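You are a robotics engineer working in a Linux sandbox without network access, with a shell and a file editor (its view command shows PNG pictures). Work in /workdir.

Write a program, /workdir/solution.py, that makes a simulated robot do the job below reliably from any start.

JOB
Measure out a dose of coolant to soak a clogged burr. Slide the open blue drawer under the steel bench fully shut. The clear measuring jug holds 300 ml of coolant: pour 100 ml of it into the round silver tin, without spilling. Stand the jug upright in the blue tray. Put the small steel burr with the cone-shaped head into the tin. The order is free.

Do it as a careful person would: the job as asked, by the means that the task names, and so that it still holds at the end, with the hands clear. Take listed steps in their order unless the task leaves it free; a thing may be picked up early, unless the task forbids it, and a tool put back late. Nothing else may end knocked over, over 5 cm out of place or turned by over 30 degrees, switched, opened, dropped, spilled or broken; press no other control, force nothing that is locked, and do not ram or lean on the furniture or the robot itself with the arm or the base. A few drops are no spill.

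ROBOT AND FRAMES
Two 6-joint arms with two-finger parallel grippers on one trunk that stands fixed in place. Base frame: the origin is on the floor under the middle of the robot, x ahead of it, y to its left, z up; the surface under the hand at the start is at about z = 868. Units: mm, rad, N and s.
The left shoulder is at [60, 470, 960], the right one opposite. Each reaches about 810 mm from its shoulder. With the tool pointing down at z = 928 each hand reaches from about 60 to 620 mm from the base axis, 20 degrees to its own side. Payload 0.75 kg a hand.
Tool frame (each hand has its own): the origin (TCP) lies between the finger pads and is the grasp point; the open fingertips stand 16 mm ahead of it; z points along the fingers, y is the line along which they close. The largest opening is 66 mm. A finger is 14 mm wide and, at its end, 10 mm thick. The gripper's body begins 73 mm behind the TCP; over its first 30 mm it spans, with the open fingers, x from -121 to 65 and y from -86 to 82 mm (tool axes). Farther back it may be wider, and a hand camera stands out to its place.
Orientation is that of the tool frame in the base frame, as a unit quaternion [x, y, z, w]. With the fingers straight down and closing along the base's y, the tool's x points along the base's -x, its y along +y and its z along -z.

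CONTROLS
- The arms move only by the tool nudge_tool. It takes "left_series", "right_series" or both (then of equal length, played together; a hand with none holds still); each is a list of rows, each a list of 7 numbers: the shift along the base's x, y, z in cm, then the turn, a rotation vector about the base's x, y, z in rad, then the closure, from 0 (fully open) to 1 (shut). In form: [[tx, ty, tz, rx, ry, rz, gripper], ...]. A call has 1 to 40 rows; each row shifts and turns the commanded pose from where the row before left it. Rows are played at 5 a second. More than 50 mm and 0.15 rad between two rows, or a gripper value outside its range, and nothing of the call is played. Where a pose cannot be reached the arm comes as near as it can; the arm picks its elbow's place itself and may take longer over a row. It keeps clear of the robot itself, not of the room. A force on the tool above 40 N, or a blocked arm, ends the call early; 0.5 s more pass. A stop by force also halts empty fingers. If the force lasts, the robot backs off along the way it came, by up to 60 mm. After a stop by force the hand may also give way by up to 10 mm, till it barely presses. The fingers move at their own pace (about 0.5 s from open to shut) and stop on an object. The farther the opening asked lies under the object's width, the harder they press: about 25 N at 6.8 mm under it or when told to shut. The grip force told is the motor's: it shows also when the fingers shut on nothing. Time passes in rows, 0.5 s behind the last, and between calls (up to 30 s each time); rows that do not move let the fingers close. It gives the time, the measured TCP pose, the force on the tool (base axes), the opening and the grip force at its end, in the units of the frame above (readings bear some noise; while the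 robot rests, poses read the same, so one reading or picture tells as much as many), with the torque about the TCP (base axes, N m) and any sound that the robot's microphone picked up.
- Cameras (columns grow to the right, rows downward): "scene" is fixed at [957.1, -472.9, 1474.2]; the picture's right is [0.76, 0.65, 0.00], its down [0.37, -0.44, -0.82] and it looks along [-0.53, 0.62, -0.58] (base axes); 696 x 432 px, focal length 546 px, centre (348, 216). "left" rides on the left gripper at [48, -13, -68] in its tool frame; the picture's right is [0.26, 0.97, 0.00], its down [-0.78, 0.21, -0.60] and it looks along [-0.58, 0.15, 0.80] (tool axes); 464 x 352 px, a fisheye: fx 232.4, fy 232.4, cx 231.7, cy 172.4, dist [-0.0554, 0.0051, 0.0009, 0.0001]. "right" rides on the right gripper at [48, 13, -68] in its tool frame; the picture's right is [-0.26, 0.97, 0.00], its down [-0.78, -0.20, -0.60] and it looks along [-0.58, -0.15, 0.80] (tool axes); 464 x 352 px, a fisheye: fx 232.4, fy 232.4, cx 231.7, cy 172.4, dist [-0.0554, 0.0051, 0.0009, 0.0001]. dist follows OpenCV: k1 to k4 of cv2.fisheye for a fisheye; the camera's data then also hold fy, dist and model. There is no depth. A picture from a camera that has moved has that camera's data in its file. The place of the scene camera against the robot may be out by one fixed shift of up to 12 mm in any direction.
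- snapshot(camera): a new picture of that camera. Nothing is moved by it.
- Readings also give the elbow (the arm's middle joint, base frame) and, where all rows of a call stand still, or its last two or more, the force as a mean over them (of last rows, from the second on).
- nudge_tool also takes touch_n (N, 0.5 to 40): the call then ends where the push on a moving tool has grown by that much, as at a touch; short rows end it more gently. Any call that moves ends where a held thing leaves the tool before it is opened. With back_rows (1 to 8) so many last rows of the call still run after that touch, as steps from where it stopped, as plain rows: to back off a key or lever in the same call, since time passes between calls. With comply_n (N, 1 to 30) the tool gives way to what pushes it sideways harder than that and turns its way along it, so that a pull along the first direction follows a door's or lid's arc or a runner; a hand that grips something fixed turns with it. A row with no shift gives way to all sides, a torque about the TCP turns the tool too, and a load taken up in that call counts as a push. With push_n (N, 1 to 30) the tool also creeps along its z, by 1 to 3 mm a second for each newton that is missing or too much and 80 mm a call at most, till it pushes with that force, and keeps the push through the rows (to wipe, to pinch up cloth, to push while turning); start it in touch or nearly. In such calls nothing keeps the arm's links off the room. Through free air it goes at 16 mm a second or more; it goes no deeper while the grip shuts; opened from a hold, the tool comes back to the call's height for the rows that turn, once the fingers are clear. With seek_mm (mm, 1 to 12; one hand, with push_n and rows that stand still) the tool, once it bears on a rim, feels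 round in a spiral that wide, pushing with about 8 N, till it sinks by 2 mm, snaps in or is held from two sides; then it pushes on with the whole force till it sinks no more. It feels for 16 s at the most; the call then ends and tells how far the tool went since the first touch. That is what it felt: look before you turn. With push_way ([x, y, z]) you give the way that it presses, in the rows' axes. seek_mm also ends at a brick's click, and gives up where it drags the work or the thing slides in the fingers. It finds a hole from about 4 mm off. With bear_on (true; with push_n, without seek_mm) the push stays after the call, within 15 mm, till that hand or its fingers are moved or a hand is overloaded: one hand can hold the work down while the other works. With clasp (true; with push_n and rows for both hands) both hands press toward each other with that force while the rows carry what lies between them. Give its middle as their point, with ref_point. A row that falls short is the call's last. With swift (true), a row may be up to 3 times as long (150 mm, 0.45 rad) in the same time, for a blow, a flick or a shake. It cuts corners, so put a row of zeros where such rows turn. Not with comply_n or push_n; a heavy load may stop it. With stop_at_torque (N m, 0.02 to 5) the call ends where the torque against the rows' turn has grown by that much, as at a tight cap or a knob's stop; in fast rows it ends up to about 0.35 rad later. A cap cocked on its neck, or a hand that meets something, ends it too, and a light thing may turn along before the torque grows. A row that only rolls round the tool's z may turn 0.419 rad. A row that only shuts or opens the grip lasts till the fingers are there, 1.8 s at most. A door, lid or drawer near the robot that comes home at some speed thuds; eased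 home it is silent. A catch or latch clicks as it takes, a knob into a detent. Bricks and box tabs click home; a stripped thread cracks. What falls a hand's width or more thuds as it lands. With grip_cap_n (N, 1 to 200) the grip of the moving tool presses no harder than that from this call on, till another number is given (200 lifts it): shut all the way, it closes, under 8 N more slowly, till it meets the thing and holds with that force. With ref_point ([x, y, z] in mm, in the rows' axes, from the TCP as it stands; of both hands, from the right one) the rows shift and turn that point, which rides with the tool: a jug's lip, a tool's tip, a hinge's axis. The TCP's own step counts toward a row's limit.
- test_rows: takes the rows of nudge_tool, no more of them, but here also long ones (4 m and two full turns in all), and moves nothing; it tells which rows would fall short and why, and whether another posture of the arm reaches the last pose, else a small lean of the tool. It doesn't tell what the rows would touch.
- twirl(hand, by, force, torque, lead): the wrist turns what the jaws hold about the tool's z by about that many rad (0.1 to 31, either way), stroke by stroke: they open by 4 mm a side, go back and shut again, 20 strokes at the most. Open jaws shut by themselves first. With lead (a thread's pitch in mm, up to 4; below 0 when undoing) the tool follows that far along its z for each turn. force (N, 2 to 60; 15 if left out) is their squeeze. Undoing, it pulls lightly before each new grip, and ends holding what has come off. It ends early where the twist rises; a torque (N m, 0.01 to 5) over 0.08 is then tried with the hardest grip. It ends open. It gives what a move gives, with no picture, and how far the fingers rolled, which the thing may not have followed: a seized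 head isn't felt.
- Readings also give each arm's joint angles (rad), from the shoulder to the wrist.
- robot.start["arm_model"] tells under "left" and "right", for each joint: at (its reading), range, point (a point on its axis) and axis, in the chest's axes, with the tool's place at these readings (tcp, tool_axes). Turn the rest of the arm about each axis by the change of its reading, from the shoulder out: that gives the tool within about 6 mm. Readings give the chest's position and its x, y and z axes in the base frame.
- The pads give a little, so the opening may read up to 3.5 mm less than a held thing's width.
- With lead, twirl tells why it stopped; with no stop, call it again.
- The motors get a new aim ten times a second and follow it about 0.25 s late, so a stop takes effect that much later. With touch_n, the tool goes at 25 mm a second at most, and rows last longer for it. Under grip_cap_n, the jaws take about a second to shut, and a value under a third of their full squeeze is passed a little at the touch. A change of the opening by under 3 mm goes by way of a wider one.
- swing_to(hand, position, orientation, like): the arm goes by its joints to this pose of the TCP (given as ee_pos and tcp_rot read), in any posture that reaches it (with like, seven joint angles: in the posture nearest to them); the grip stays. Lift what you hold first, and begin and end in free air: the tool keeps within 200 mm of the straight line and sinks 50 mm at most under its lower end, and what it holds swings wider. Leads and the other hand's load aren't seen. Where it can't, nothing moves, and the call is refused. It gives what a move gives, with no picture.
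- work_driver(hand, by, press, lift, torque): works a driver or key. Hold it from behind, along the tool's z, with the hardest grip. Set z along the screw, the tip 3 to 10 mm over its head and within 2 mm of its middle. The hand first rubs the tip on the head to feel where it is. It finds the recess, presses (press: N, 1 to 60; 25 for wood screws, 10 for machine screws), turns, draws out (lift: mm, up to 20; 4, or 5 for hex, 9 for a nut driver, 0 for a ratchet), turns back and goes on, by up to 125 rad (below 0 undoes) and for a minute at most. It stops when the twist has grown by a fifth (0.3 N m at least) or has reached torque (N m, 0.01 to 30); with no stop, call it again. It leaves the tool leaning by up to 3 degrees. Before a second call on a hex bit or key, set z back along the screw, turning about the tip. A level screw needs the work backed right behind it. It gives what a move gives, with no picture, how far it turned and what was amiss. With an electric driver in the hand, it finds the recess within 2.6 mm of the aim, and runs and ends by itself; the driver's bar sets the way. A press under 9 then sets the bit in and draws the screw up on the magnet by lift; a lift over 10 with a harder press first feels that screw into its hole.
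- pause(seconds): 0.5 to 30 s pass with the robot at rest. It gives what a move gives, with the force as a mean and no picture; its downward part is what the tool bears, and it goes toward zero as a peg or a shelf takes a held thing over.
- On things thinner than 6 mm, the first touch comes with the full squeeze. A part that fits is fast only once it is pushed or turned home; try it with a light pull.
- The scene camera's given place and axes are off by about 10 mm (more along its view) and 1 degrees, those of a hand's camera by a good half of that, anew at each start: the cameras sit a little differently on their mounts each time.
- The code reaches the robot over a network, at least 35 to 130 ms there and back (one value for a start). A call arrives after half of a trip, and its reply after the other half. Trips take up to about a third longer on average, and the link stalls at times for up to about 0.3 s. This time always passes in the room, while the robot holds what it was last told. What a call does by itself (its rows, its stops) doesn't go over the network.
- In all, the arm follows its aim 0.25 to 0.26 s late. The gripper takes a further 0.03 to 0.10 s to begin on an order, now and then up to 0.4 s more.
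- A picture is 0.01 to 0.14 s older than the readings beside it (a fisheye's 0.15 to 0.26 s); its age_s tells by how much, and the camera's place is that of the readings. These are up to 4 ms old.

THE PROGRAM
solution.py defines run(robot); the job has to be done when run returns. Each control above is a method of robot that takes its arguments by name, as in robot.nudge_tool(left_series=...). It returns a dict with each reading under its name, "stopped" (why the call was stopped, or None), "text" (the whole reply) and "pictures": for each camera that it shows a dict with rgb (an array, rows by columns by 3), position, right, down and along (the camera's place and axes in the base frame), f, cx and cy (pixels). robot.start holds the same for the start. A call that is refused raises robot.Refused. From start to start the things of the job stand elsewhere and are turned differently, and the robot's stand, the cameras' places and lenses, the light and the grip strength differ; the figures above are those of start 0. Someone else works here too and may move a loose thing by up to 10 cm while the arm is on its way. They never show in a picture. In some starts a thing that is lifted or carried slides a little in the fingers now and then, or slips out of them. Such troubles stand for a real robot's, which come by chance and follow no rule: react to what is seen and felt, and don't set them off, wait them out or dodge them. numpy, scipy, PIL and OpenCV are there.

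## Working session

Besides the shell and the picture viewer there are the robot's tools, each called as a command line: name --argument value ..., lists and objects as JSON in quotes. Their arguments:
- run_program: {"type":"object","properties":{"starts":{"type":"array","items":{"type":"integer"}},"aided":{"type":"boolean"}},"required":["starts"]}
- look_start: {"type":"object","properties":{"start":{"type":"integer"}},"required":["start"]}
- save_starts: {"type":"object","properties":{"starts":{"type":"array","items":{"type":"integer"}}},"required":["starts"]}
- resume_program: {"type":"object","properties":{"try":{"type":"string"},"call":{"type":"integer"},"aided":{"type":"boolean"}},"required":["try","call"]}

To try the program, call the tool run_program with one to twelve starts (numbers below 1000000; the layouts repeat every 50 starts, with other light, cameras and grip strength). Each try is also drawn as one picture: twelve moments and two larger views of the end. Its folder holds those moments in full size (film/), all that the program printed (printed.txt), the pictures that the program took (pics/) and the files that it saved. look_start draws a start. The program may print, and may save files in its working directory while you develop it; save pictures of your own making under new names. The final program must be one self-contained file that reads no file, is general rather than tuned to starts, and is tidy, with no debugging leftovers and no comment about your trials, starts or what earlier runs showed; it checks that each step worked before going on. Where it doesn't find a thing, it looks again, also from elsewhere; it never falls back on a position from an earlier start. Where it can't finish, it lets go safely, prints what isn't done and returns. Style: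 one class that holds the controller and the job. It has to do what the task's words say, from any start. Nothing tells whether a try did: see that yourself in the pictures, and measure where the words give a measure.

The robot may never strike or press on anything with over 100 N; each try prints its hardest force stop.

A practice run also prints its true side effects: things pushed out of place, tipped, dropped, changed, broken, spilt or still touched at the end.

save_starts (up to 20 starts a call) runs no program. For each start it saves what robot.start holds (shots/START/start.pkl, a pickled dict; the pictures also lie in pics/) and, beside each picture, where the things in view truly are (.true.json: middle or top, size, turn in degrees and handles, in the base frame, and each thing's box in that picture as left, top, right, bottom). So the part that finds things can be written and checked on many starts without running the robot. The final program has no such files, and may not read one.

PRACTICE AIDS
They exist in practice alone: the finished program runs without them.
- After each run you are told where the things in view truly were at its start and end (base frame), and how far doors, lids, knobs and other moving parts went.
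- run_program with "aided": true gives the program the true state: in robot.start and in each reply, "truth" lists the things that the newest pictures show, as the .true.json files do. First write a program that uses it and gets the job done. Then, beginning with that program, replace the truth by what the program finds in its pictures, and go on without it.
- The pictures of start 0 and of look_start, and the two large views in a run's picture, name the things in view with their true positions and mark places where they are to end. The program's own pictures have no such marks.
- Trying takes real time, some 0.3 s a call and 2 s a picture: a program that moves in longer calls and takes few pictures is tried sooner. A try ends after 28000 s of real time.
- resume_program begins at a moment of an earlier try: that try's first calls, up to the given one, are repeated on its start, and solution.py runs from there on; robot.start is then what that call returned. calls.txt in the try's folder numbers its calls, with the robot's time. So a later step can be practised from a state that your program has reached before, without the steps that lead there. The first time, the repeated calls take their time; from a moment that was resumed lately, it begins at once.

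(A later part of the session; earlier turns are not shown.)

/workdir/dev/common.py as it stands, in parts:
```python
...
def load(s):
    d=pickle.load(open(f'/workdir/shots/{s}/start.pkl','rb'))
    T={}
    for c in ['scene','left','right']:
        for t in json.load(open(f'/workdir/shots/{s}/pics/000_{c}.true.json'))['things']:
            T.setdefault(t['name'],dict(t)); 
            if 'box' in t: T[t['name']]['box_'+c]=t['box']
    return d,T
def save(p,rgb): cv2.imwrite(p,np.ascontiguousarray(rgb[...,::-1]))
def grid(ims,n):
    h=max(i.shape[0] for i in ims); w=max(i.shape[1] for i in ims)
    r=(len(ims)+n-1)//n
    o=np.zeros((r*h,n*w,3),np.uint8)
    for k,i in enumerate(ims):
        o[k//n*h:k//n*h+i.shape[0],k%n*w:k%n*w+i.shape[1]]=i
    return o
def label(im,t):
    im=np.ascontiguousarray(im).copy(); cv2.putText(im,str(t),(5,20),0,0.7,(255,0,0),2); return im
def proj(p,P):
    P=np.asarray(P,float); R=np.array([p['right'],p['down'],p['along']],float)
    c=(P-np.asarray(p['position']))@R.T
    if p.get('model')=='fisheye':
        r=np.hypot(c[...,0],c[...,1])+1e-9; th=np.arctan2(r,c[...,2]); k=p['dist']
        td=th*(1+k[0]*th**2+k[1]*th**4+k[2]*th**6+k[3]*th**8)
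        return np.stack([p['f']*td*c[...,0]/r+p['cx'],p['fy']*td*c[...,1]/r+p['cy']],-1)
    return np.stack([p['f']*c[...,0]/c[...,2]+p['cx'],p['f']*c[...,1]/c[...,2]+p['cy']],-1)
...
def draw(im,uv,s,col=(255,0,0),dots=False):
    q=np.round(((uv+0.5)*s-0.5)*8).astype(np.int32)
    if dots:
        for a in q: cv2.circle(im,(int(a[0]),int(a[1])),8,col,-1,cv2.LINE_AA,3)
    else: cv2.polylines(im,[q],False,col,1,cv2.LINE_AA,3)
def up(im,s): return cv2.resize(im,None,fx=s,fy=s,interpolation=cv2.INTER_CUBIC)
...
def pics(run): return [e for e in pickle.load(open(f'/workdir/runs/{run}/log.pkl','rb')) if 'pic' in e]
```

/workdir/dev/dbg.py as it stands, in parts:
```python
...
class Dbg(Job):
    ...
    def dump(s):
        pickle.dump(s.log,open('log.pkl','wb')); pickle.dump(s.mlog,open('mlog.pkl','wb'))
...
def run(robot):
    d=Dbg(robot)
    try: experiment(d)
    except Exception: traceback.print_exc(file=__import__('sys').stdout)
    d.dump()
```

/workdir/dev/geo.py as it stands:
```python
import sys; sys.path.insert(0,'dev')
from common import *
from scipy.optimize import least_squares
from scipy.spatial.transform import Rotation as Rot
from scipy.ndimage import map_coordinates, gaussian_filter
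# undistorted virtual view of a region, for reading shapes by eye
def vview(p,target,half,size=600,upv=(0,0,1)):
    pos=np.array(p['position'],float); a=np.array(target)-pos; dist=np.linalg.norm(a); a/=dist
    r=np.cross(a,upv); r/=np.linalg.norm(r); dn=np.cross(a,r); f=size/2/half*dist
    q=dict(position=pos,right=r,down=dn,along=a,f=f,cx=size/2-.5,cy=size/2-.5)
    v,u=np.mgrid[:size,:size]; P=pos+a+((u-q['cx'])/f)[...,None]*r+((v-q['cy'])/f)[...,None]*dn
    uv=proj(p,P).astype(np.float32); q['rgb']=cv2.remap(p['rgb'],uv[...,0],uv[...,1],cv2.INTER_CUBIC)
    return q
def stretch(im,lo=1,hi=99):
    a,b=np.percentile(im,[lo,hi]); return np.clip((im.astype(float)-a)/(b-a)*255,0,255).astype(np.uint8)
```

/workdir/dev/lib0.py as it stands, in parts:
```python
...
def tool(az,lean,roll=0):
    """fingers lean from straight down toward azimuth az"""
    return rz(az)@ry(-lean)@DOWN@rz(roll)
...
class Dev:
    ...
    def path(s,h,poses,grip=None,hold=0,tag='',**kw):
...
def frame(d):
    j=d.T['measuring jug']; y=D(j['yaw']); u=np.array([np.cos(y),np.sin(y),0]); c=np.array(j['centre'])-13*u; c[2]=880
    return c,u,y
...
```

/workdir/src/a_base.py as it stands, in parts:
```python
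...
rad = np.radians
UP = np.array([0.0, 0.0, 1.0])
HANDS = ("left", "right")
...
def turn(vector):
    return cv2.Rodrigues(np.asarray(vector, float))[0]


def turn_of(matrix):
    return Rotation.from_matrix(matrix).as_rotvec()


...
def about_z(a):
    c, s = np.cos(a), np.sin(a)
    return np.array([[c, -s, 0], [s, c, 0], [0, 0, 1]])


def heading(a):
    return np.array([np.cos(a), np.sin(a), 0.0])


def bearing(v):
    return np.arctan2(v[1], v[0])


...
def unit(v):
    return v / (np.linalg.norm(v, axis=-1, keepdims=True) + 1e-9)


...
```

View /workdir/dev/a.png

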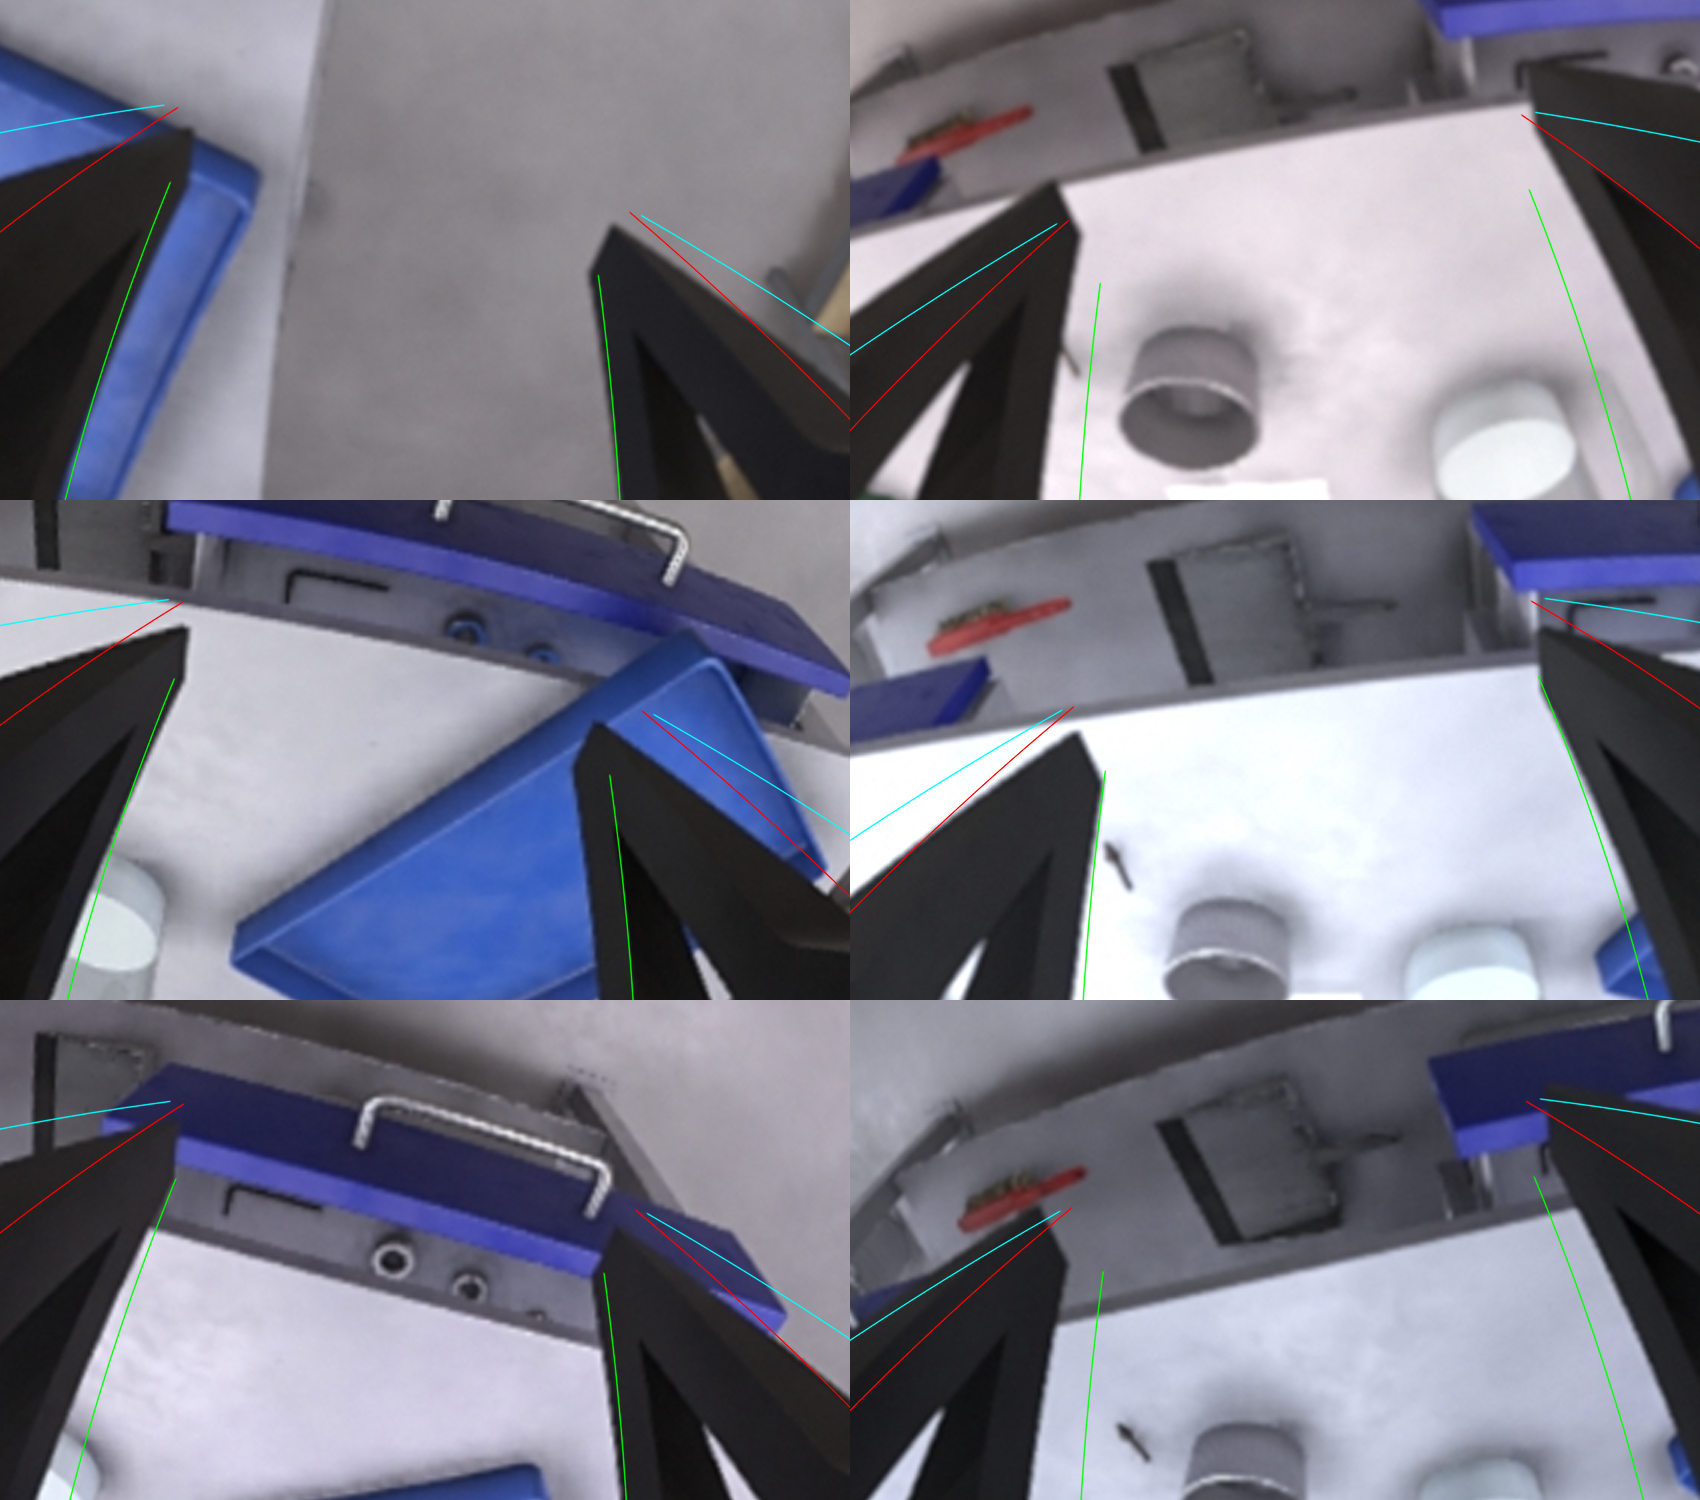

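```bash
cd /workdir && cat > src/c_vision.py <<'E'


# ---------------------------------------------------------------- pictures

def blur(image, sigma):
    return cv2.GaussianBlur(image, (0, 0), sigma)


def make_view(picture):
    """A picture with its camera, its colour channels and a field that tells how its edges run."""
    level = np.log(blur(picture["rgb"].astype(np.float32), 0.7) + 25)
    light = level.mean(axis=2)
    green = blur(level[..., 1] - (level[..., 0] + level[..., 2]) / 2, 0.8)
    slope = sum(cv2.Scharr(c, -1, 1, 0, scale=1 / 32) ** 2 - cv2.Scharr(c, -1, 0, 1, scale=1 / 32) ** 2
                + 2j * cv2.Scharr(c, -1, 1, 0, scale=1 / 32) * cv2.Scharr(c, -1, 0, 1, scale=1 / 32)
                for c in (light, 2.5 * green))
    edges = np.dstack([slope.real, slope.imag]).astype(np.float32)
    edges /= (2 * blur(np.abs(slope).astype(np.float32), 2.0) + 0.006 ** 2)[..., None]
    return dict(picture, eye=np.array(picture["position"], float), light=light, green=green, edges=edges,
                axes=np.array([picture["right"], picture["down"], picture["along"]], float),
                free=np.ones(light.shape, np.float32))


def project(view, points):
    x, y, z = np.moveaxis((points - view["eye"]) @ view["axes"].T, -1, 0)
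    if view.get("model") == "fisheye":
        r = np.hypot(x, y) + 1e-9
        angle = np.arctan2(r, z)
        scale = angle * np.polyval([*view["dist"][::-1], 1], angle ** 2) / r
    else:
        scale = 1 / np.maximum(z, 1)
    return np.stack([view["f"] * scale * x + view["cx"], view.get("fy", view["f"]) * scale * y + view["cy"]], -1)


def sample(image, pixels):
    """Values of an image at pixel positions, given as rows of points; zero outside."""
    return cv2.remap(image, np.clip(pixels, -99, 9999).astype(np.float32), None, cv2.INTER_LINEAR)


def across(view, points, tangents):
    """Pixels of an outline's points, and the directions across the outline there."""
    pixels = project(view, points)
    along = unit(project(view, points + tangents) - pixels)
    return pixels, along[..., ::-1] * [1, -1]


def agreement(edges, pixels, normals):
    """How well the picture's edges run along an outline: about 1 on an edge, 0 off it."""
    field, (x, y) = sample(edges, pixels), np.moveaxis(normals, -1, 0)
    return field[..., 0] * (x * x - y * y) + field[..., 1] * 2 * x * y


def fit(view, outline, pose, spread, reaches=(6, 4, 3, 2, 1.5, 1.2)):
    """Pull a thing's outline onto the picture's edges; give its pose and how well it lies on them.

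    outline(eye) gives points and tangents in the thing's frame; spread tells how far the pose may be
    out along and about the base axes.
    """
    position, axes = pose
    offsets = np.arange(-14, 14.1, 0.5)
    gone = np.zeros(6)
    for reach in reaches:
        arms, tangents = (part @ axes.T for part in outline((view["eye"] - position) @ axes))
        pixels, normals = across(view, position + arms, tangents)
        profile = agreement(view["edges"], pixels[:, None] + offsets[:, None] * normals[:, None], normals[:, None])
        before, here, after = profile[:, :-2], profile[:, 1:-1], profile[:, 2:]
        merit = np.where((here > before) & (here >= after), here, 0) * np.exp(-0.5 * (offsets[1:-1] / reach) ** 2)
        rows, best = np.arange(len(arms)), merit.argmax(axis=1)
        a, b, c = before[rows, best], here[rows, best], after[rows, best]
        miss = offsets[1 + best] + 0.25 * (a - c) / np.minimum(a - 2 * b + c, -1e-6)
        strength = np.clip(merit[rows, best], 0, 1)
        pull = np.stack([((project(view, position + arms + d) - pixels) * normals).sum(1) for d in np.eye(3)], 1)
        jacobian, step = np.hstack([pull, np.cross(arms, pull)]), np.zeros(6)
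        for tolerance in (reach, reach / 2, reach / 3):
            weight = 0.3 * strength / (1 + ((miss - jacobian @ step) / tolerance) ** 2)
            step = np.linalg.solve(jacobian.T * weight @ jacobian + np.diag(spread ** -2.0),
                                   jacobian.T @ (weight * miss) - gone / spread ** 2)
        position, axes, gone = position + step[:3], turn(step[3:]) @ axes, gone + step
    return (position, axes), match(view, outline, (position, axes))


def match(view, outline, pose):
    """Mean agreement over the part of an outline that is in view; little in view counts against it."""
    arms, tangents = (part @ pose[1].T for part in outline((view["eye"] - pose[0]) @ pose[1]))
    pixels, normals = across(view, (pose[0] + arms)[None], tangents)
    return agreement(view["edges"], pixels, normals).sum() / max(sample(view["free"], pixels).sum(), 0.7 * len(arms))


def arc(radius, z, start=0.0, end=2 * np.pi, count=48):
    a = start + (end - start) * (np.arange(count) + 0.5) / count
    return (np.stack([radius * np.cos(a), radius * np.sin(a), np.full(count, z)], 1),
            np.stack([-np.sin(a), np.cos(a), 0 * a], 1))


def line(a, b, count):
    a, b = np.array(a, float), np.array(b, float)
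    return a + np.outer((np.arange(count) + 0.5) / count, b - a), np.tile(unit(b - a), (count, 1))


def joined(parts):
    return np.vstack([p[0] for p in parts]), np.vstack([p[1] for p in parts])
E
cat > dev/vis.py <<'E'
import sys; sys.path.insert(0,'/workdir/dev')
from geo import *
import os
for f in ['a_base','b_shapes','c_vision','d_outlines']:
    if os.path.exists(f'/workdir/src/{f}.py'): exec(open(f'/workdir/src/{f}.py').read())
np.set_printoptions(precision=1,suppress=True,linewidth=200)
def show(view,outline,pose,half=110,size=330,centre=None,col=(255,0,0),txt=''):
    P,T=outline((view['eye']-pose[0])@pose[1]); P=pose[0]+P@pose[1].T
    p=dict(view); p['position']=view['eye']; p['right'],p['down'],p['along']=view['axes']
    v=vview(p,P.mean(0) if centre is None else centre,half,size); im=np.ascontiguousarray(v['rgb'])
    draw(im,proj(v,P),1,col,True); cv2.putText(im,txt,(3,14),0,0.45,(255,255,0),1,cv2.LINE_AA); return im
E
cat > dev/t2.py <<'E'
from vis import *
# finger geometry: joint fit
G=dict(tx=4.5,tz=16.,k=0.27,oy=3.,ok=0.42,ox=0.27,gap=33.)
def fingers(G):
    parts=[]
    for s in(1,-1):
        g=G['gap']
        parts+=[line([-G['tx'],s*g,G['tz']],[-G['tx']-G['k']*45,s*g,G['tz']-45],16),
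                line([-G['tx'],s*g,G['tz']],[G['tx'],s*g,G['tz']],6),
                line([G['tx'],s*(g+G['oy']),G['tz']],[G['tx']+G['ox']*30,s*(g+G['oy']+G['ok']*30),G['tz']-30],16)]
    return joined(parts)
V=[]
for s in range(40):
    d,T=load(s)
    for h in HANDS:
        V.append((s,h,make_view(d['pictures'][h]),(np.array(d[h+'_ee_pos']),Rotation.from_quat(d[h+'_tcp_rot']).as_matrix())))
sp=np.array([6,6,6,.012,.012,.012])
def best(v,pose,G):
    o=lambda e:fingers(G); P,Tn=fingers(G); gs=np.stack(np.meshgrid(*[np.arange(-15,16,1.5)]*3),-1).reshape(-1,3)
    px,n=across(v,pose[0]+(P+gs[:,None])@pose[1].T,Tn@pose[1].T); sc=agreement(blur(v['edges'],1.2),px,n).mean(1)-0.0001*(gs**2).sum(1)
    return fit(v,o,(pose[0]+pose[1]@gs[sc.argmax()],pose[1]),sp,(3,2,1.5,1.2))
F=[best(v,pose,G) for s,h,v,pose in V]
def total(G):
    return np.mean([fit(v,lambda e:fingers(G),f[0],sp,(2,1.5))[1] for (s,h,v,pose),f in zip(V,F)])
for it in range(3):
    for k,st in dict(tx=.4,k=.02,oy=.8,ok=.04).items():
        sc=[total({**G,k:G[k]+i*st}) for i in(-2,-1,0,1,2)]; G[k]+=(np.argmax(sc)-2)*st
    print(G,max(sc)); F=[best(v,pose,G) for s,h,v,pose in V]
D=np.array([np.r_[pose[1].T@(f[0][0]-pose[0]),np.degrees(turn_of(pose[1].T@f[0][1])),f[1]*10] for (s,h,v,pose),f in zip(V,F)])
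for i,h in enumerate(HANDS): print(h,D[i::2].mean(0),D[i::2].std(0),D[i::2].min(0),D[i::2].max(0))
ims=[]
for (s,h,v,pose),f in list(zip(V,F))[6:18]:
    im=up(v['rgb'],2); draw(im,project(v,f[0][0]+fingers(G)[0]@f[0][1].T),2,dots=True); ims.append(label(im[160:520,190:760],f'{s} {f[1]:.2f}'))
save('dev/a.png',grid(ims,3))
E
cd dev && sed -i "s#sys.path.insert(0,'dev')#sys.path.insert(0,'/workdir/dev')#" geo.py && cd .. && time PYTHONPATH=dev python dev/t2.py
```

```text
Traceback (most recent call last):
  File "/workdir/dev/t2.py", line 1, in <module>
    from vis import *
  File "/workdir/dev/vis.py", line 2, in <module>
    from geo import *
  File "/workdir/dev/geo.py", line 2, in <module>
    from common import *
  File "/workdir/dev/common.py", line 1, in <module>
    import pickle, json, numpy as np, cv2
ModuleNotFoundError: No module named 'cv2'

real	0m0.339s
user	0m0.303s
sys	0m0.054s
```

View /workdir/dev/a.png

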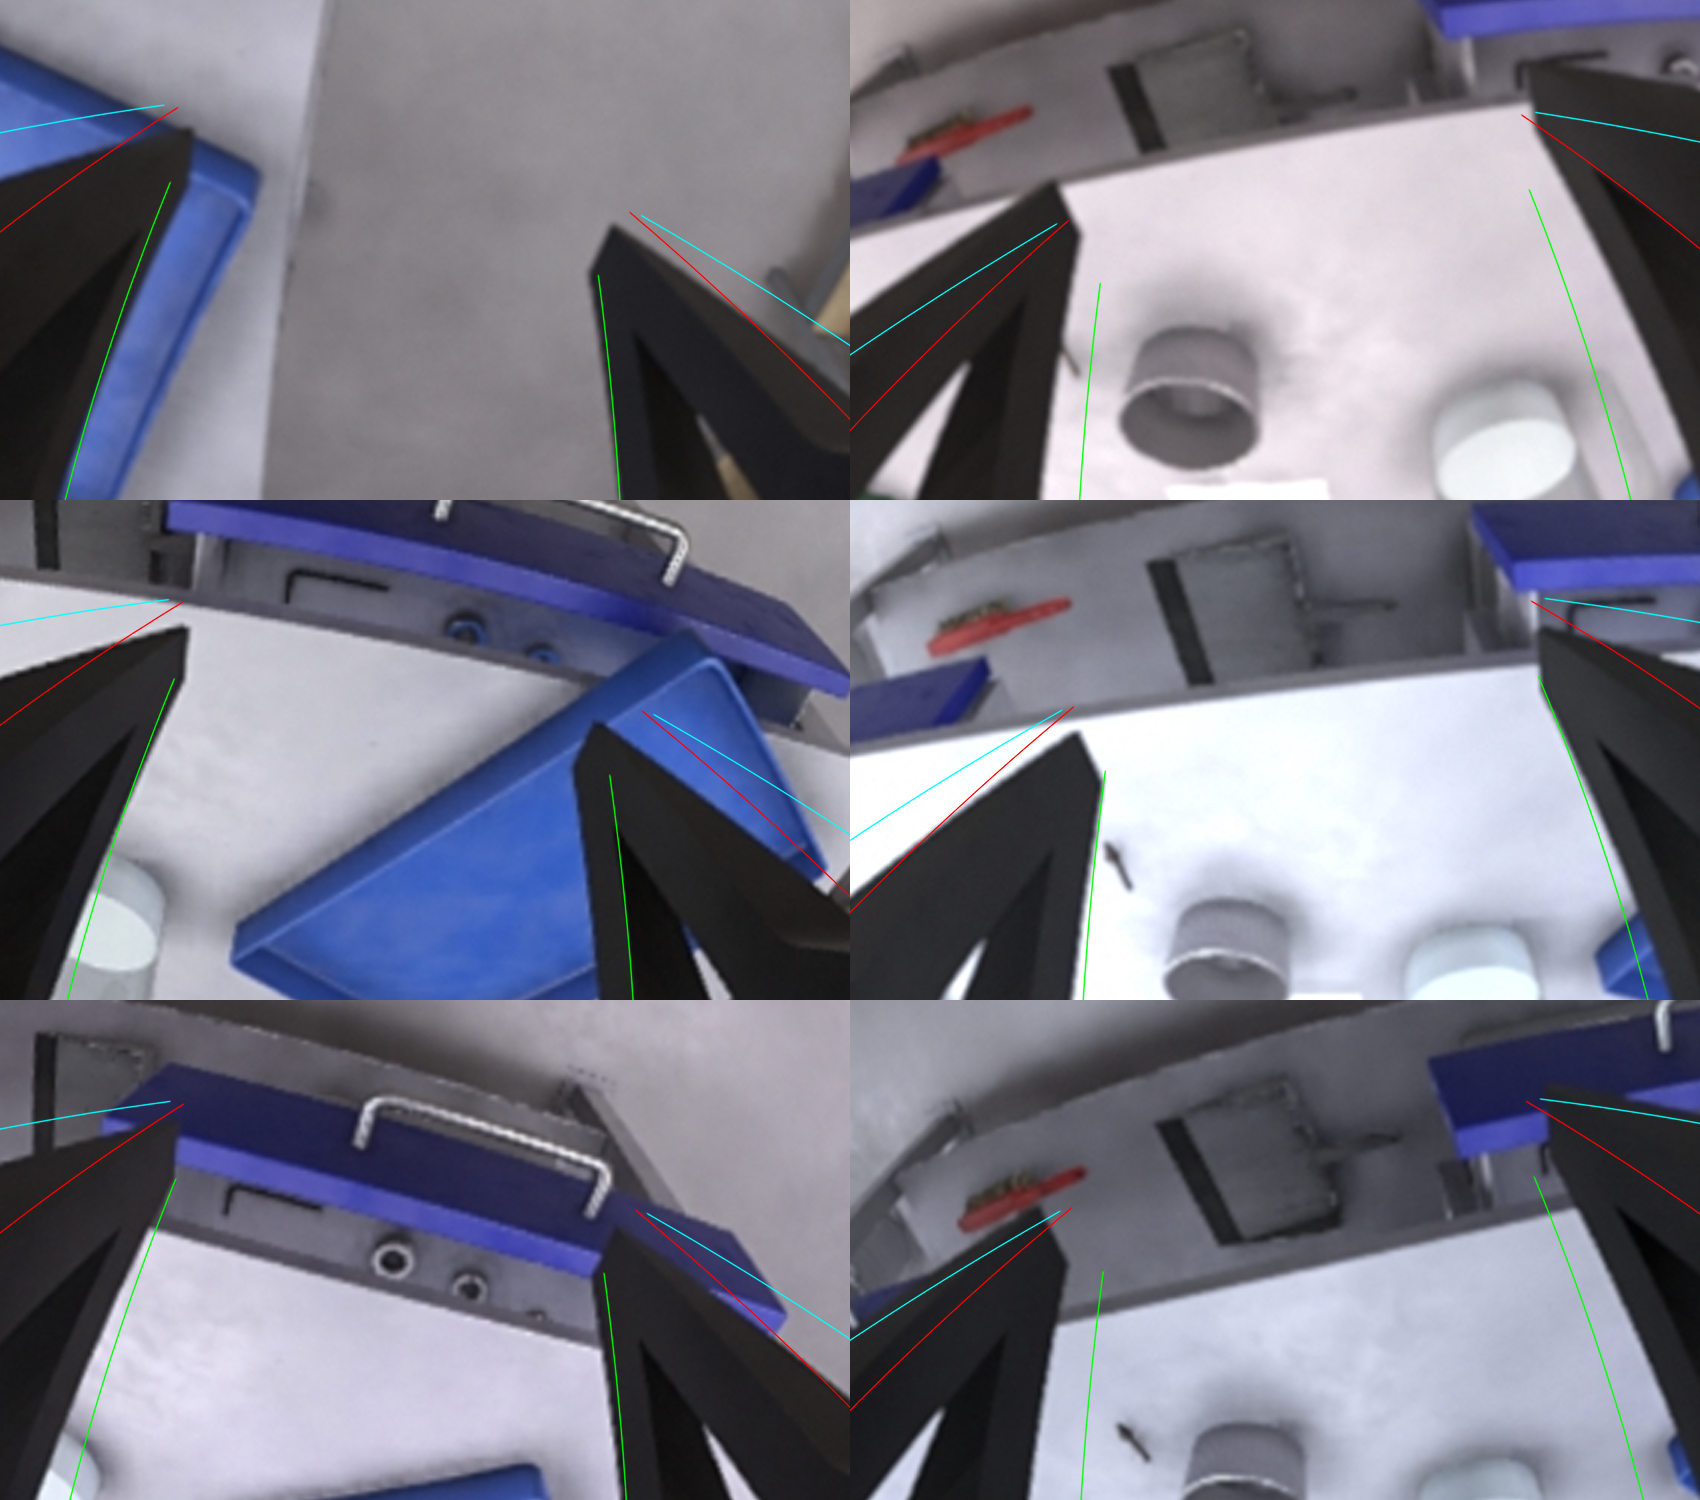

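```bash
cd /workdir && time python dev/t2.py
```

```text
{'tx': np.float64(3.7), 'tz': 16.0, 'k': np.float64(0.23), 'oy': np.float64(3.8), 'ok': np.float64(0.33999999999999997), 'ox': 0.27, 'gap': 33.0} 0.7851491237480437
{'tx': np.float64(3.7), 'tz': 16.0, 'k': np.float64(0.21000000000000002), 'oy': np.float64(4.6), 'ok': np.float64(0.25999999999999995), 'ox': 0.27, 'gap': 33.0} 0.8971730950325956
{'tx': np.float64(4.1000000000000005), 'tz': 16.0, 'k': np.float64(0.19000000000000003), 'oy': np.float64(3.8), 'ok': np.float64(0.25999999999999995), 'ox': 0.27, 'gap': 33.0} 0.9422013412925281
left [ 2.2 -0.3  1.3 -0.2  0.1 -0.1  9.1] [5.4 3.8 6.4 0.2 0.1 0.2 1. ] [ -8.6  -7.8 -11.2  -0.6  -0.2  -0.6   6.4] [13.7  9.6 15.7  0.2  0.3  0.3 10.8]
right [4.6 0.1 0.  0.3 0.2 0.  9. ] [5.  4.5 6.  0.2 0.1 0.2 1.3] [ -5.   -8.2 -10.    0.   -0.   -0.5   6.5] [14.6 10.7 15.8  0.6  0.3  0.4 11.1]
real	1m51.045s
user	1m40.563s
sys	0m9.781s
```

View /workdir/dev/a.png

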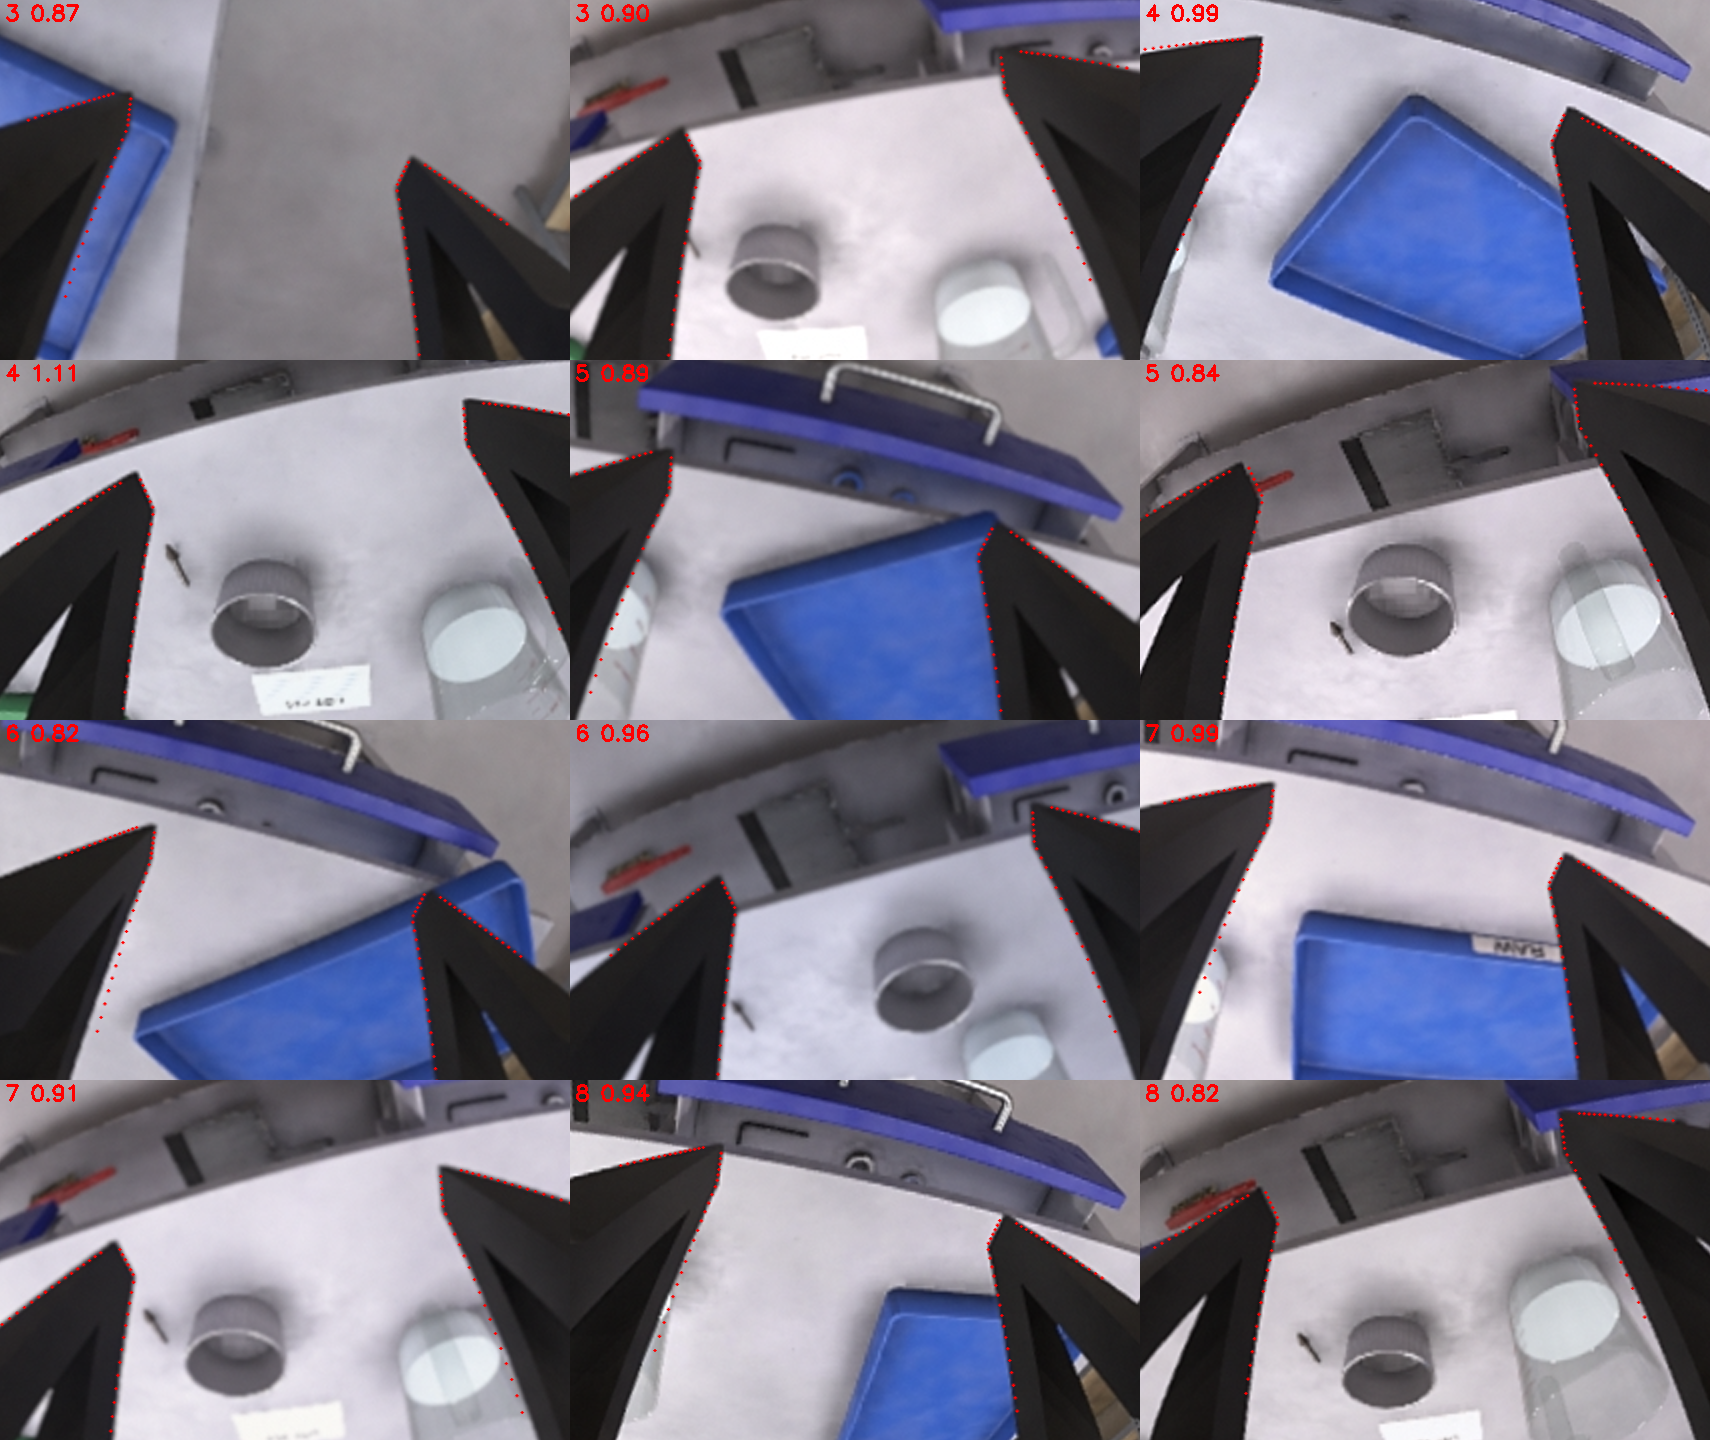

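```bash
cd /workdir && cat > dev/t3.py <<'E'
from vis import *
from scipy.sparse import lil_matrix
g0=np.array([-0.7,-.19,0,7.5,3.8,.27,.26,33.])
def fingers(g):
    xa,k,my,xb,oy,ox,ok,gap=g; parts=[]
    for s in(1,-1):
        parts+=[line([xa,s*gap,16],[xa+k*45,s*(gap+my*45),-29],16),line([xa,s*gap,16],[xb,s*gap,16],6),
                line([xb,s*(gap+oy),16],[xb+ox*30,s*(gap+oy+ok*30),-14],16)]
    return joined(parts)
V=[]
for s in range(40):
    d,T=load(s)
    for h in HANDS:
        V.append((make_view(d['pictures'][h]),(np.array(d[h+'_ee_pos']),Rotation.from_quat(d[h+'_tcp_rot']).as_matrix())))
sp=np.array([6,6,6,.012,.012,.012]); X=[]
for v,pose in V:
    P,Tn=fingers(g0); gs=np.stack(np.meshgrid(*[np.arange(-15,16,2.5)]*3),-1).reshape(-1,3)
    px,n=across(v,pose[0]+(P+gs[:,None])@pose[1].T,Tn@pose[1].T); sc=agreement(blur(v['edges'],2),px,n).mean(1)-0.0001*(gs**2).sum(1)
    f=fit(v,lambda e:fingers(g0),(pose[0]+pose[1]@gs[sc.argmax()],pose[1]),sp,(4,3,2,1.5,1.2))[0]
    X.append(np.r_[pose[1].T@(f[0]-pose[0]),turn_of(pose[1].T@f[1])])
x=np.r_[g0,np.ravel(X)]
def pix(x,i):
    v,pose=V[i]; e=x[8+6*i:14+6*i]; P,Tn=fingers(x[:8]); R=pose[1]@turn(e[3:])
    return across(v,pose[0]+pose[1]@e[:3]+P@R.T,Tn@R.T)
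for it in range(3):
    E=[]
    for i,(v,pose) in enumerate(V):
        px,n=pix(x,i); o=np.arange(-7,7.1,.25); pr=sample(np.exp(v['light']),px[:,None]+o[:,None]*n[:,None]); gr=np.abs(pr[:,4:]-pr[:,:-4])
        k=gr.argmax(1); E.append((px+o[2+k][:,None]*n,gr.max(1)>12))
    def res(x):
        r=[]
        for i in range(len(V)):
            px,n=pix(x,i); r+=[((E[i][0]-px)*n).sum(1)*E[i][1]*2,x[8+6*i:14+6*i]/sp*.7]
        return np.concatenate(r)
    S=lil_matrix((82*80,len(x))); S[:,:8]=1
    for i in range(80): S[82*i:82*i+82,8+6*i:14+6*i]=1
    f=least_squares(res,x,jac_sparsity=S,loss='soft_l1',x_scale='jac',max_nfev=25); x=f.x
    D=x[8:].reshape(-1,6)*[1,1,1,57,57,57]
    print(x[:8].round(3).tolist(),np.median(np.abs(f.fun))/2,D[::2].mean(0),D[1::2].mean(0),D.std(0))
R=f.fun.reshape(80,82)[:,:76]/2; print(np.median(R[::2],0)); print(np.median(R[1::2],0))
E
time python dev/t3.py
```

```text
[-1.314, -0.382, 0.109, 7.825, 3.475, 0.211, 0.402, 32.603] 0.15883720715609317 [-1.1 -0.1  1.6  0.2  0.  -0.2] [ 1.9 -0.3 -0.8 -0.2  0.1 -0.1] [ 6.8  4.4 10.4  0.8  0.4  1.3]
[-1.238, -0.356, 0.096, 8.395, 1.664, 0.206, 0.419, 32.467] 0.16056204497026283 [-0.9 -0.2  1.2  0.1 -0.2 -0.1] [ 2.  -0.1 -1.1  0.1  0.  -0. ] [6.6 4.4 9.9 0.4 0.7 1. ]
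[-1.163, -0.357, 0.097, 8.39, 2.001, 0.207, 0.414, 32.432] 0.16757890192805103 [-0.9 -0.2  1.1  0.1 -0.2 -0.2] [ 2.  -0.1 -1.2  0.   0.1 -0. ] [6.7 4.4 9.9 0.4 1.  1. ]
[-0.  -0.   0.   0.   0.  -0.   0.  -0.   0.  -0.   0.   0.   0.   0.   0.   0.  -0.  -0.  -0.  -0.   0.   0.  -0.  -0.  -0.  -0.   0.   0.   0.  -0.   0.  -0.  -0.  -0.  -0.   0.1 -0.   0.1 -0.
 -0.   0.  -0.   0.  -0.   0.   0.   0.   0.  -0.  -0.1  0.  -0.   0.  -0.  -0.  -0.1 -0.1 -0.   0.1  0.  -0.   0.  -0.1  0.  -0.1 -0.   0.1 -0.  -0.   0.   0.   0.   0.1  0.  -0.   0. ]
[ 0.   0.  -0.  -0.   0.  -0.  -0.  -0.1 -0.   0.   0.   0.   0.   0.   0.   0.  -0.   0.1  0.  -0.   0.  -0.1  0.  -0.1 -0.   0.  -0.   0.  -0.  -0.  -0.1 -0.   0.   0.  -0.  -0.  -0.  -0.  -0.1
 -0.   0.  -0.  -0.1 -0.1  0.   0.  -0.2 -0.   0.   0.   0.   0.   0.   0.  -0.   0.  -0.  -0.1 -0.1 -0.1  0.1  0.1  0.   0.  -0.   0.   0.   0.   0.   0.  -0.   0.  -0.   0.   0.   0. ]
real	1m13.212s
user	1m11.534s
sys	0m1.001s
```

```bash
cd /workdir && cat > dev/t4.py <<'E'
from vis import *
g0=np.array([-1.2,-.357,.097,8.4,2.0,.207,.414,32.45])
def fingers(g):
    xa,k,my,xb,oy,ox,ok,gap=g; parts=[]
    for s in(1,-1):
        parts+=[line([xa,s*gap,16],[xa+k*45,s*(gap+my*45),-29],16),line([xa,s*gap,16],[xb,s*gap,16],6),
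                line([xb,s*(gap+oy),16],[xb+ox*30,s*(gap+oy+ok*30),-14],16)]
    return joined(parts)
out=[]
for s in range(40):
    d,T=load(s)
    for h in HANDS:
        v=make_view(d['pictures'][h]); pose=(np.array(d[h+'_ee_pos']),Rotation.from_quat(d[h+'_tcp_rot']).as_matrix())
        P,Tn=fingers(g0); gs=np.stack(np.meshgrid(np.arange(-16,17,2),np.arange(-16,17,2),np.arange(-33,34,3)),-1).reshape(-1,3)
        px,n=across(v,pose[0]+(gs@v['axes'])[:,None]+P@pose[1].T,Tn@pose[1].T); sc=agreement(blur(v['edges'],2),px,n).mean(1)
        f,m=fit(v,lambda e:fingers(g0),(pose[0]+gs[sc.argmax()]@v['axes'],pose[1]),np.array([8,8,8,.012,.012,.012]),(4,3,2,1.5,1.2))
        def pix(e):
            w=dict(v,f=v['f']*(1+e[6]),fy=v['fy']*(1+e[6])); R=turn(e[3:6])@f[1]; return across(w,f[0]+e[:3]+P@R.T,Tn@R.T)
        px,n=pix(np.zeros(7)); o=np.arange(-4,4.1,.125); pr=sample(np.exp(v['light']),px[:,None]+o[:,None]*n[:,None]); gr=np.abs(pr[:,8:]-pr[:,:-8]); E=px+o[4+gr.argmax(1)][:,None]*n
        r=least_squares(lambda e:np.r_[((E-pix(e)[0])*n).sum(1)*(gr.max(1)>12)*4,e[3:6]/.012,e[6]/.05],np.zeros(7),loss='soft_l1',x_scale='jac')
        out.append(np.r_[v['axes']@(f[0]-pose[0]),np.degrees(v['axes']@turn_of(f[1]@pose[1].T)),m*10,r.x[6]*100])
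D=np.array(out); print(D[:24]); print(D.mean(0),D.std(0),D.min(0),D.max(0)); print(np.corrcoef(D[:,2],D[:,7]))
E
time python dev/t4.py
```

```text
[[ -2.7   0.6   7.3  -0.    0.1   0.   11.1   2.3]
 [  2.8   2.5  -4.5  -0.1   0.    0.   10.3  -3. ]
 [ -4.9   1.2  -8.7  -0.2  -0.1   0.   10.6  -1.9]
 [ -1.5   1.6  -6.4  -0.1   0.1  -0.   11.3  -3.3]
 [  2.5   1.1   2.8  -0.2  -0.   -0.2  10.9   2.9]
 [ -7.9   1.2  -7.   -0.1  -0.2  -0.3  11.8  -2.1]
 [ -0.8   3.8   7.4  -0.3  -0.   -0.    9.7  -1.6]
 [  0.2  -2.6  -6.5   0.    0.1  -0.4   9.5   0.2]
 [  0.1  -5.8  -2.6   0.3   0.1  -0.8  12.4   0.6]
 [  6.7  -4.7  -8.8   0.2  -0.    0.4  11.7  -1.1]
 [ -2.3   5.8  -7.2   0.   -0.1  -0.2   9.8   0.8]
 [ -1.   -6.8 -11.4   0.2   0.2   0.1  11.1   0.5]
 [  4.1   7.5   9.9  -0.1   0.    0.1  10.5   1. ]
 [  8.6   4.3  -3.2   0.1   0.1  -0.4   9.5   2. ]
 [  0.5  -1.7   2.7  -0.2  -0.1   0.   11.3  -0.2]
 [  1.3   4.9  -6.8   0.1  -0.1  -0.   10.3  -3.2]
 [  3.2  -1.1   6.3   0.1  -0.1   0.   11.7  -1.4]
 [ -0.3 -10.1   0.8   0.    0.   -0.4  10.1   0.6]
 [ -4.2   3.1  13.2  -0.1   0.1  -0.   11.5   2.8]
 [  1.1   6.3  -0.9  -0.2   0.1   0.   10.1  -3.4]
 [ -2.2   4.7   0.6  -0.1  -0.2  -0.3  12.3   0.2]
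 [ -3.3  -3.   -2.7  -0.3   0.1  -0.1  12.   -0.6]
 [  1.1   1.4  -5.    0.1  -0.1   0.2  10.6  -1.4]
 [  6.8  -9.1   7.    0.1   0.1  -0.2  11.9  -0.5]]
[-0.3  0.4 -2.3 -0.  -0.  -0.  10.7 -0.8] [4.  4.2 8.1 0.1 0.1 0.3 1.  2. ] [ -8.6 -10.1 -24.3  -0.4  -0.4  -0.8   8.2  -5.9] [10.2  9.  16.4  0.3  0.3  0.6 12.6  2.9]
[[1.  0.1]
 [0.1 1. ]]
real	0m20.327s
user	0m18.629s
sys	0m1.914s
```

```bash
cd /workdir && cat > src/d_outlines.py <<'E'


# ---------------------------------------------------------------- outlines of the things

def finger_outline(eye=None):
    """Edges of the open fingers that the hand's camera sees, in the tool frame."""
    return joined([part for s in (1, -1) for part in (
        line([-1.2, 32.5 * s, 16], [-17.3, 36.8 * s, -29], 16), line([-1.2, 32.5 * s, 16], [8.4, 32.5 * s, 16], 6),
        line([8.4, 34.5 * s, 16], [14.6, 46.9 * s, -14], 16))])


def flanks(eye, foot, top, height, count):
    """The two sides and the near edge of the foot of a round vessel, where the eye sees them."""
    facing = bearing(eye)
    cosine = (foot + (top - foot) * eye[2] / height) / np.hypot(eye[0], eye[1])
    if cosine > 0.97:
        return []
    half = np.arccos(cosine)
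    sides = [line(foot * heading(a), top * heading(a) + height * UP, count) for a in (facing - half, facing + half)]
    return sides + [arc(foot, 0, facing - half, facing + half, 14)]


def mount_error(view, tool):
    """How far a hand's camera sits from its given place, told by where it sees the open fingers."""
    points, tangents = (part @ tool[1].T for part in finger_outline())
    shifts = np.mgrid[-16:17:2, -16:17:2, -33:34:3].reshape(3, -1).T @ view["axes"]
    score = agreement(blur(view["edges"], 2), *across(view, tool[0] + shifts[:, None] + points, tangents)).mean(1)
    seen, score = fit(view, finger_outline, (tool[0] + shifts[score.argmax()], tool[1]),
                      np.array([8, 8, 8, 0.01, 0.01, 0.01]), (4, 3, 2, 1.5, 1.2))
    return view["axes"] @ (tool[0] - seen[0]), score


def cover_fingers(view, tool, opening):
    """Leave the hand's own fingers out of its camera's view."""
    for s in (1, -1):
        corners = np.array([[-2.5, -1, 18], [10, -1, 18], [10, 4, 18], [17, 17, -14], [30, 45, -40], [10, 70, -66],
                            [-60, 40, -90], [-34, 6, -66]]) * [1, s, 1] + [0, s * opening / 2, 0]
        border = joined([line(a, b, 12) for a, b in zip(corners, np.roll(corners, -1, 0))])[0]
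        cv2.fillPoly(view["free"], [project(view, tool[0] + border @ tool[1].T).round().astype(np.int32)], 0)
    view["edges"] *= view["free"][..., None]
E
cat >> dev/vis.py <<'E'
def tool_of(read,h): return np.array(read[h+'_ee_pos'],float),Rotation.from_quat(read[h+'_tcp_rot']).as_matrix()
def hand_view(pic,read,h,err):
    v=make_view(pic); v['eye']=v['eye']+err@v['axes']; cover_fingers(v,tool_of(read,h),read[h+'_grip_width']); return v
_ME={}
def mount(s,h):
    fn='/workdir/dev/mounts.pkl'
    if not _ME and os.path.exists(fn): _ME.update(pickle.load(open(fn,'rb')))
    if (s,h) not in _ME:
        d,T=load(s); _ME[s,h]=mount_error(make_view(d['pictures'][h]),tool_of(d,h))[0]; pickle.dump(_ME,open(fn,'wb'))
    return _ME[s,h]
def start_view(s,c):
    d,T=load(s)
    return (make_view(d['pictures'][c]) if c=='scene' else hand_view(d['pictures'][c],d,c,mount(s,c))),T
def true_jug(T):
    j=T['measuring jug']; y=rad(j['yaw']); c=np.array(j['centre'],float)-13*heading(y); c[2]=j['foot_top_z'][0]; return c,about_z(y)
def true_tin(T): return np.array(T['offcut tin']['centre'],float)-25*UP,np.eye(3)
E
cat > dev/t5.py <<'E'
from vis import *
ims=[]
for s,h in [(3,'right'),(9,'left'),(13,'right')]:
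    v,T=start_view(s,h); ims.append((v['rgb']*(0.5+0.5*v['free'][...,None])+(1-v['free'][...,None])*[80,0,0]).clip(0,255).astype(np.uint8))
L=pics('011_start7')
for i in (1,3,5):
    e=L[i]; v=hand_view(e['pic'],e['read'],e['cam'],mount(7,e['cam'])); ims.append((v['rgb']*(0.5+0.5*v['free'][...,None])+(1-v['free'][...,None])*[80,0,0]).clip(0,255).astype(np.uint8))
save('dev/a.png',grid(ims,3))
E
python dev/t5.py
```

```text
(no output)
```

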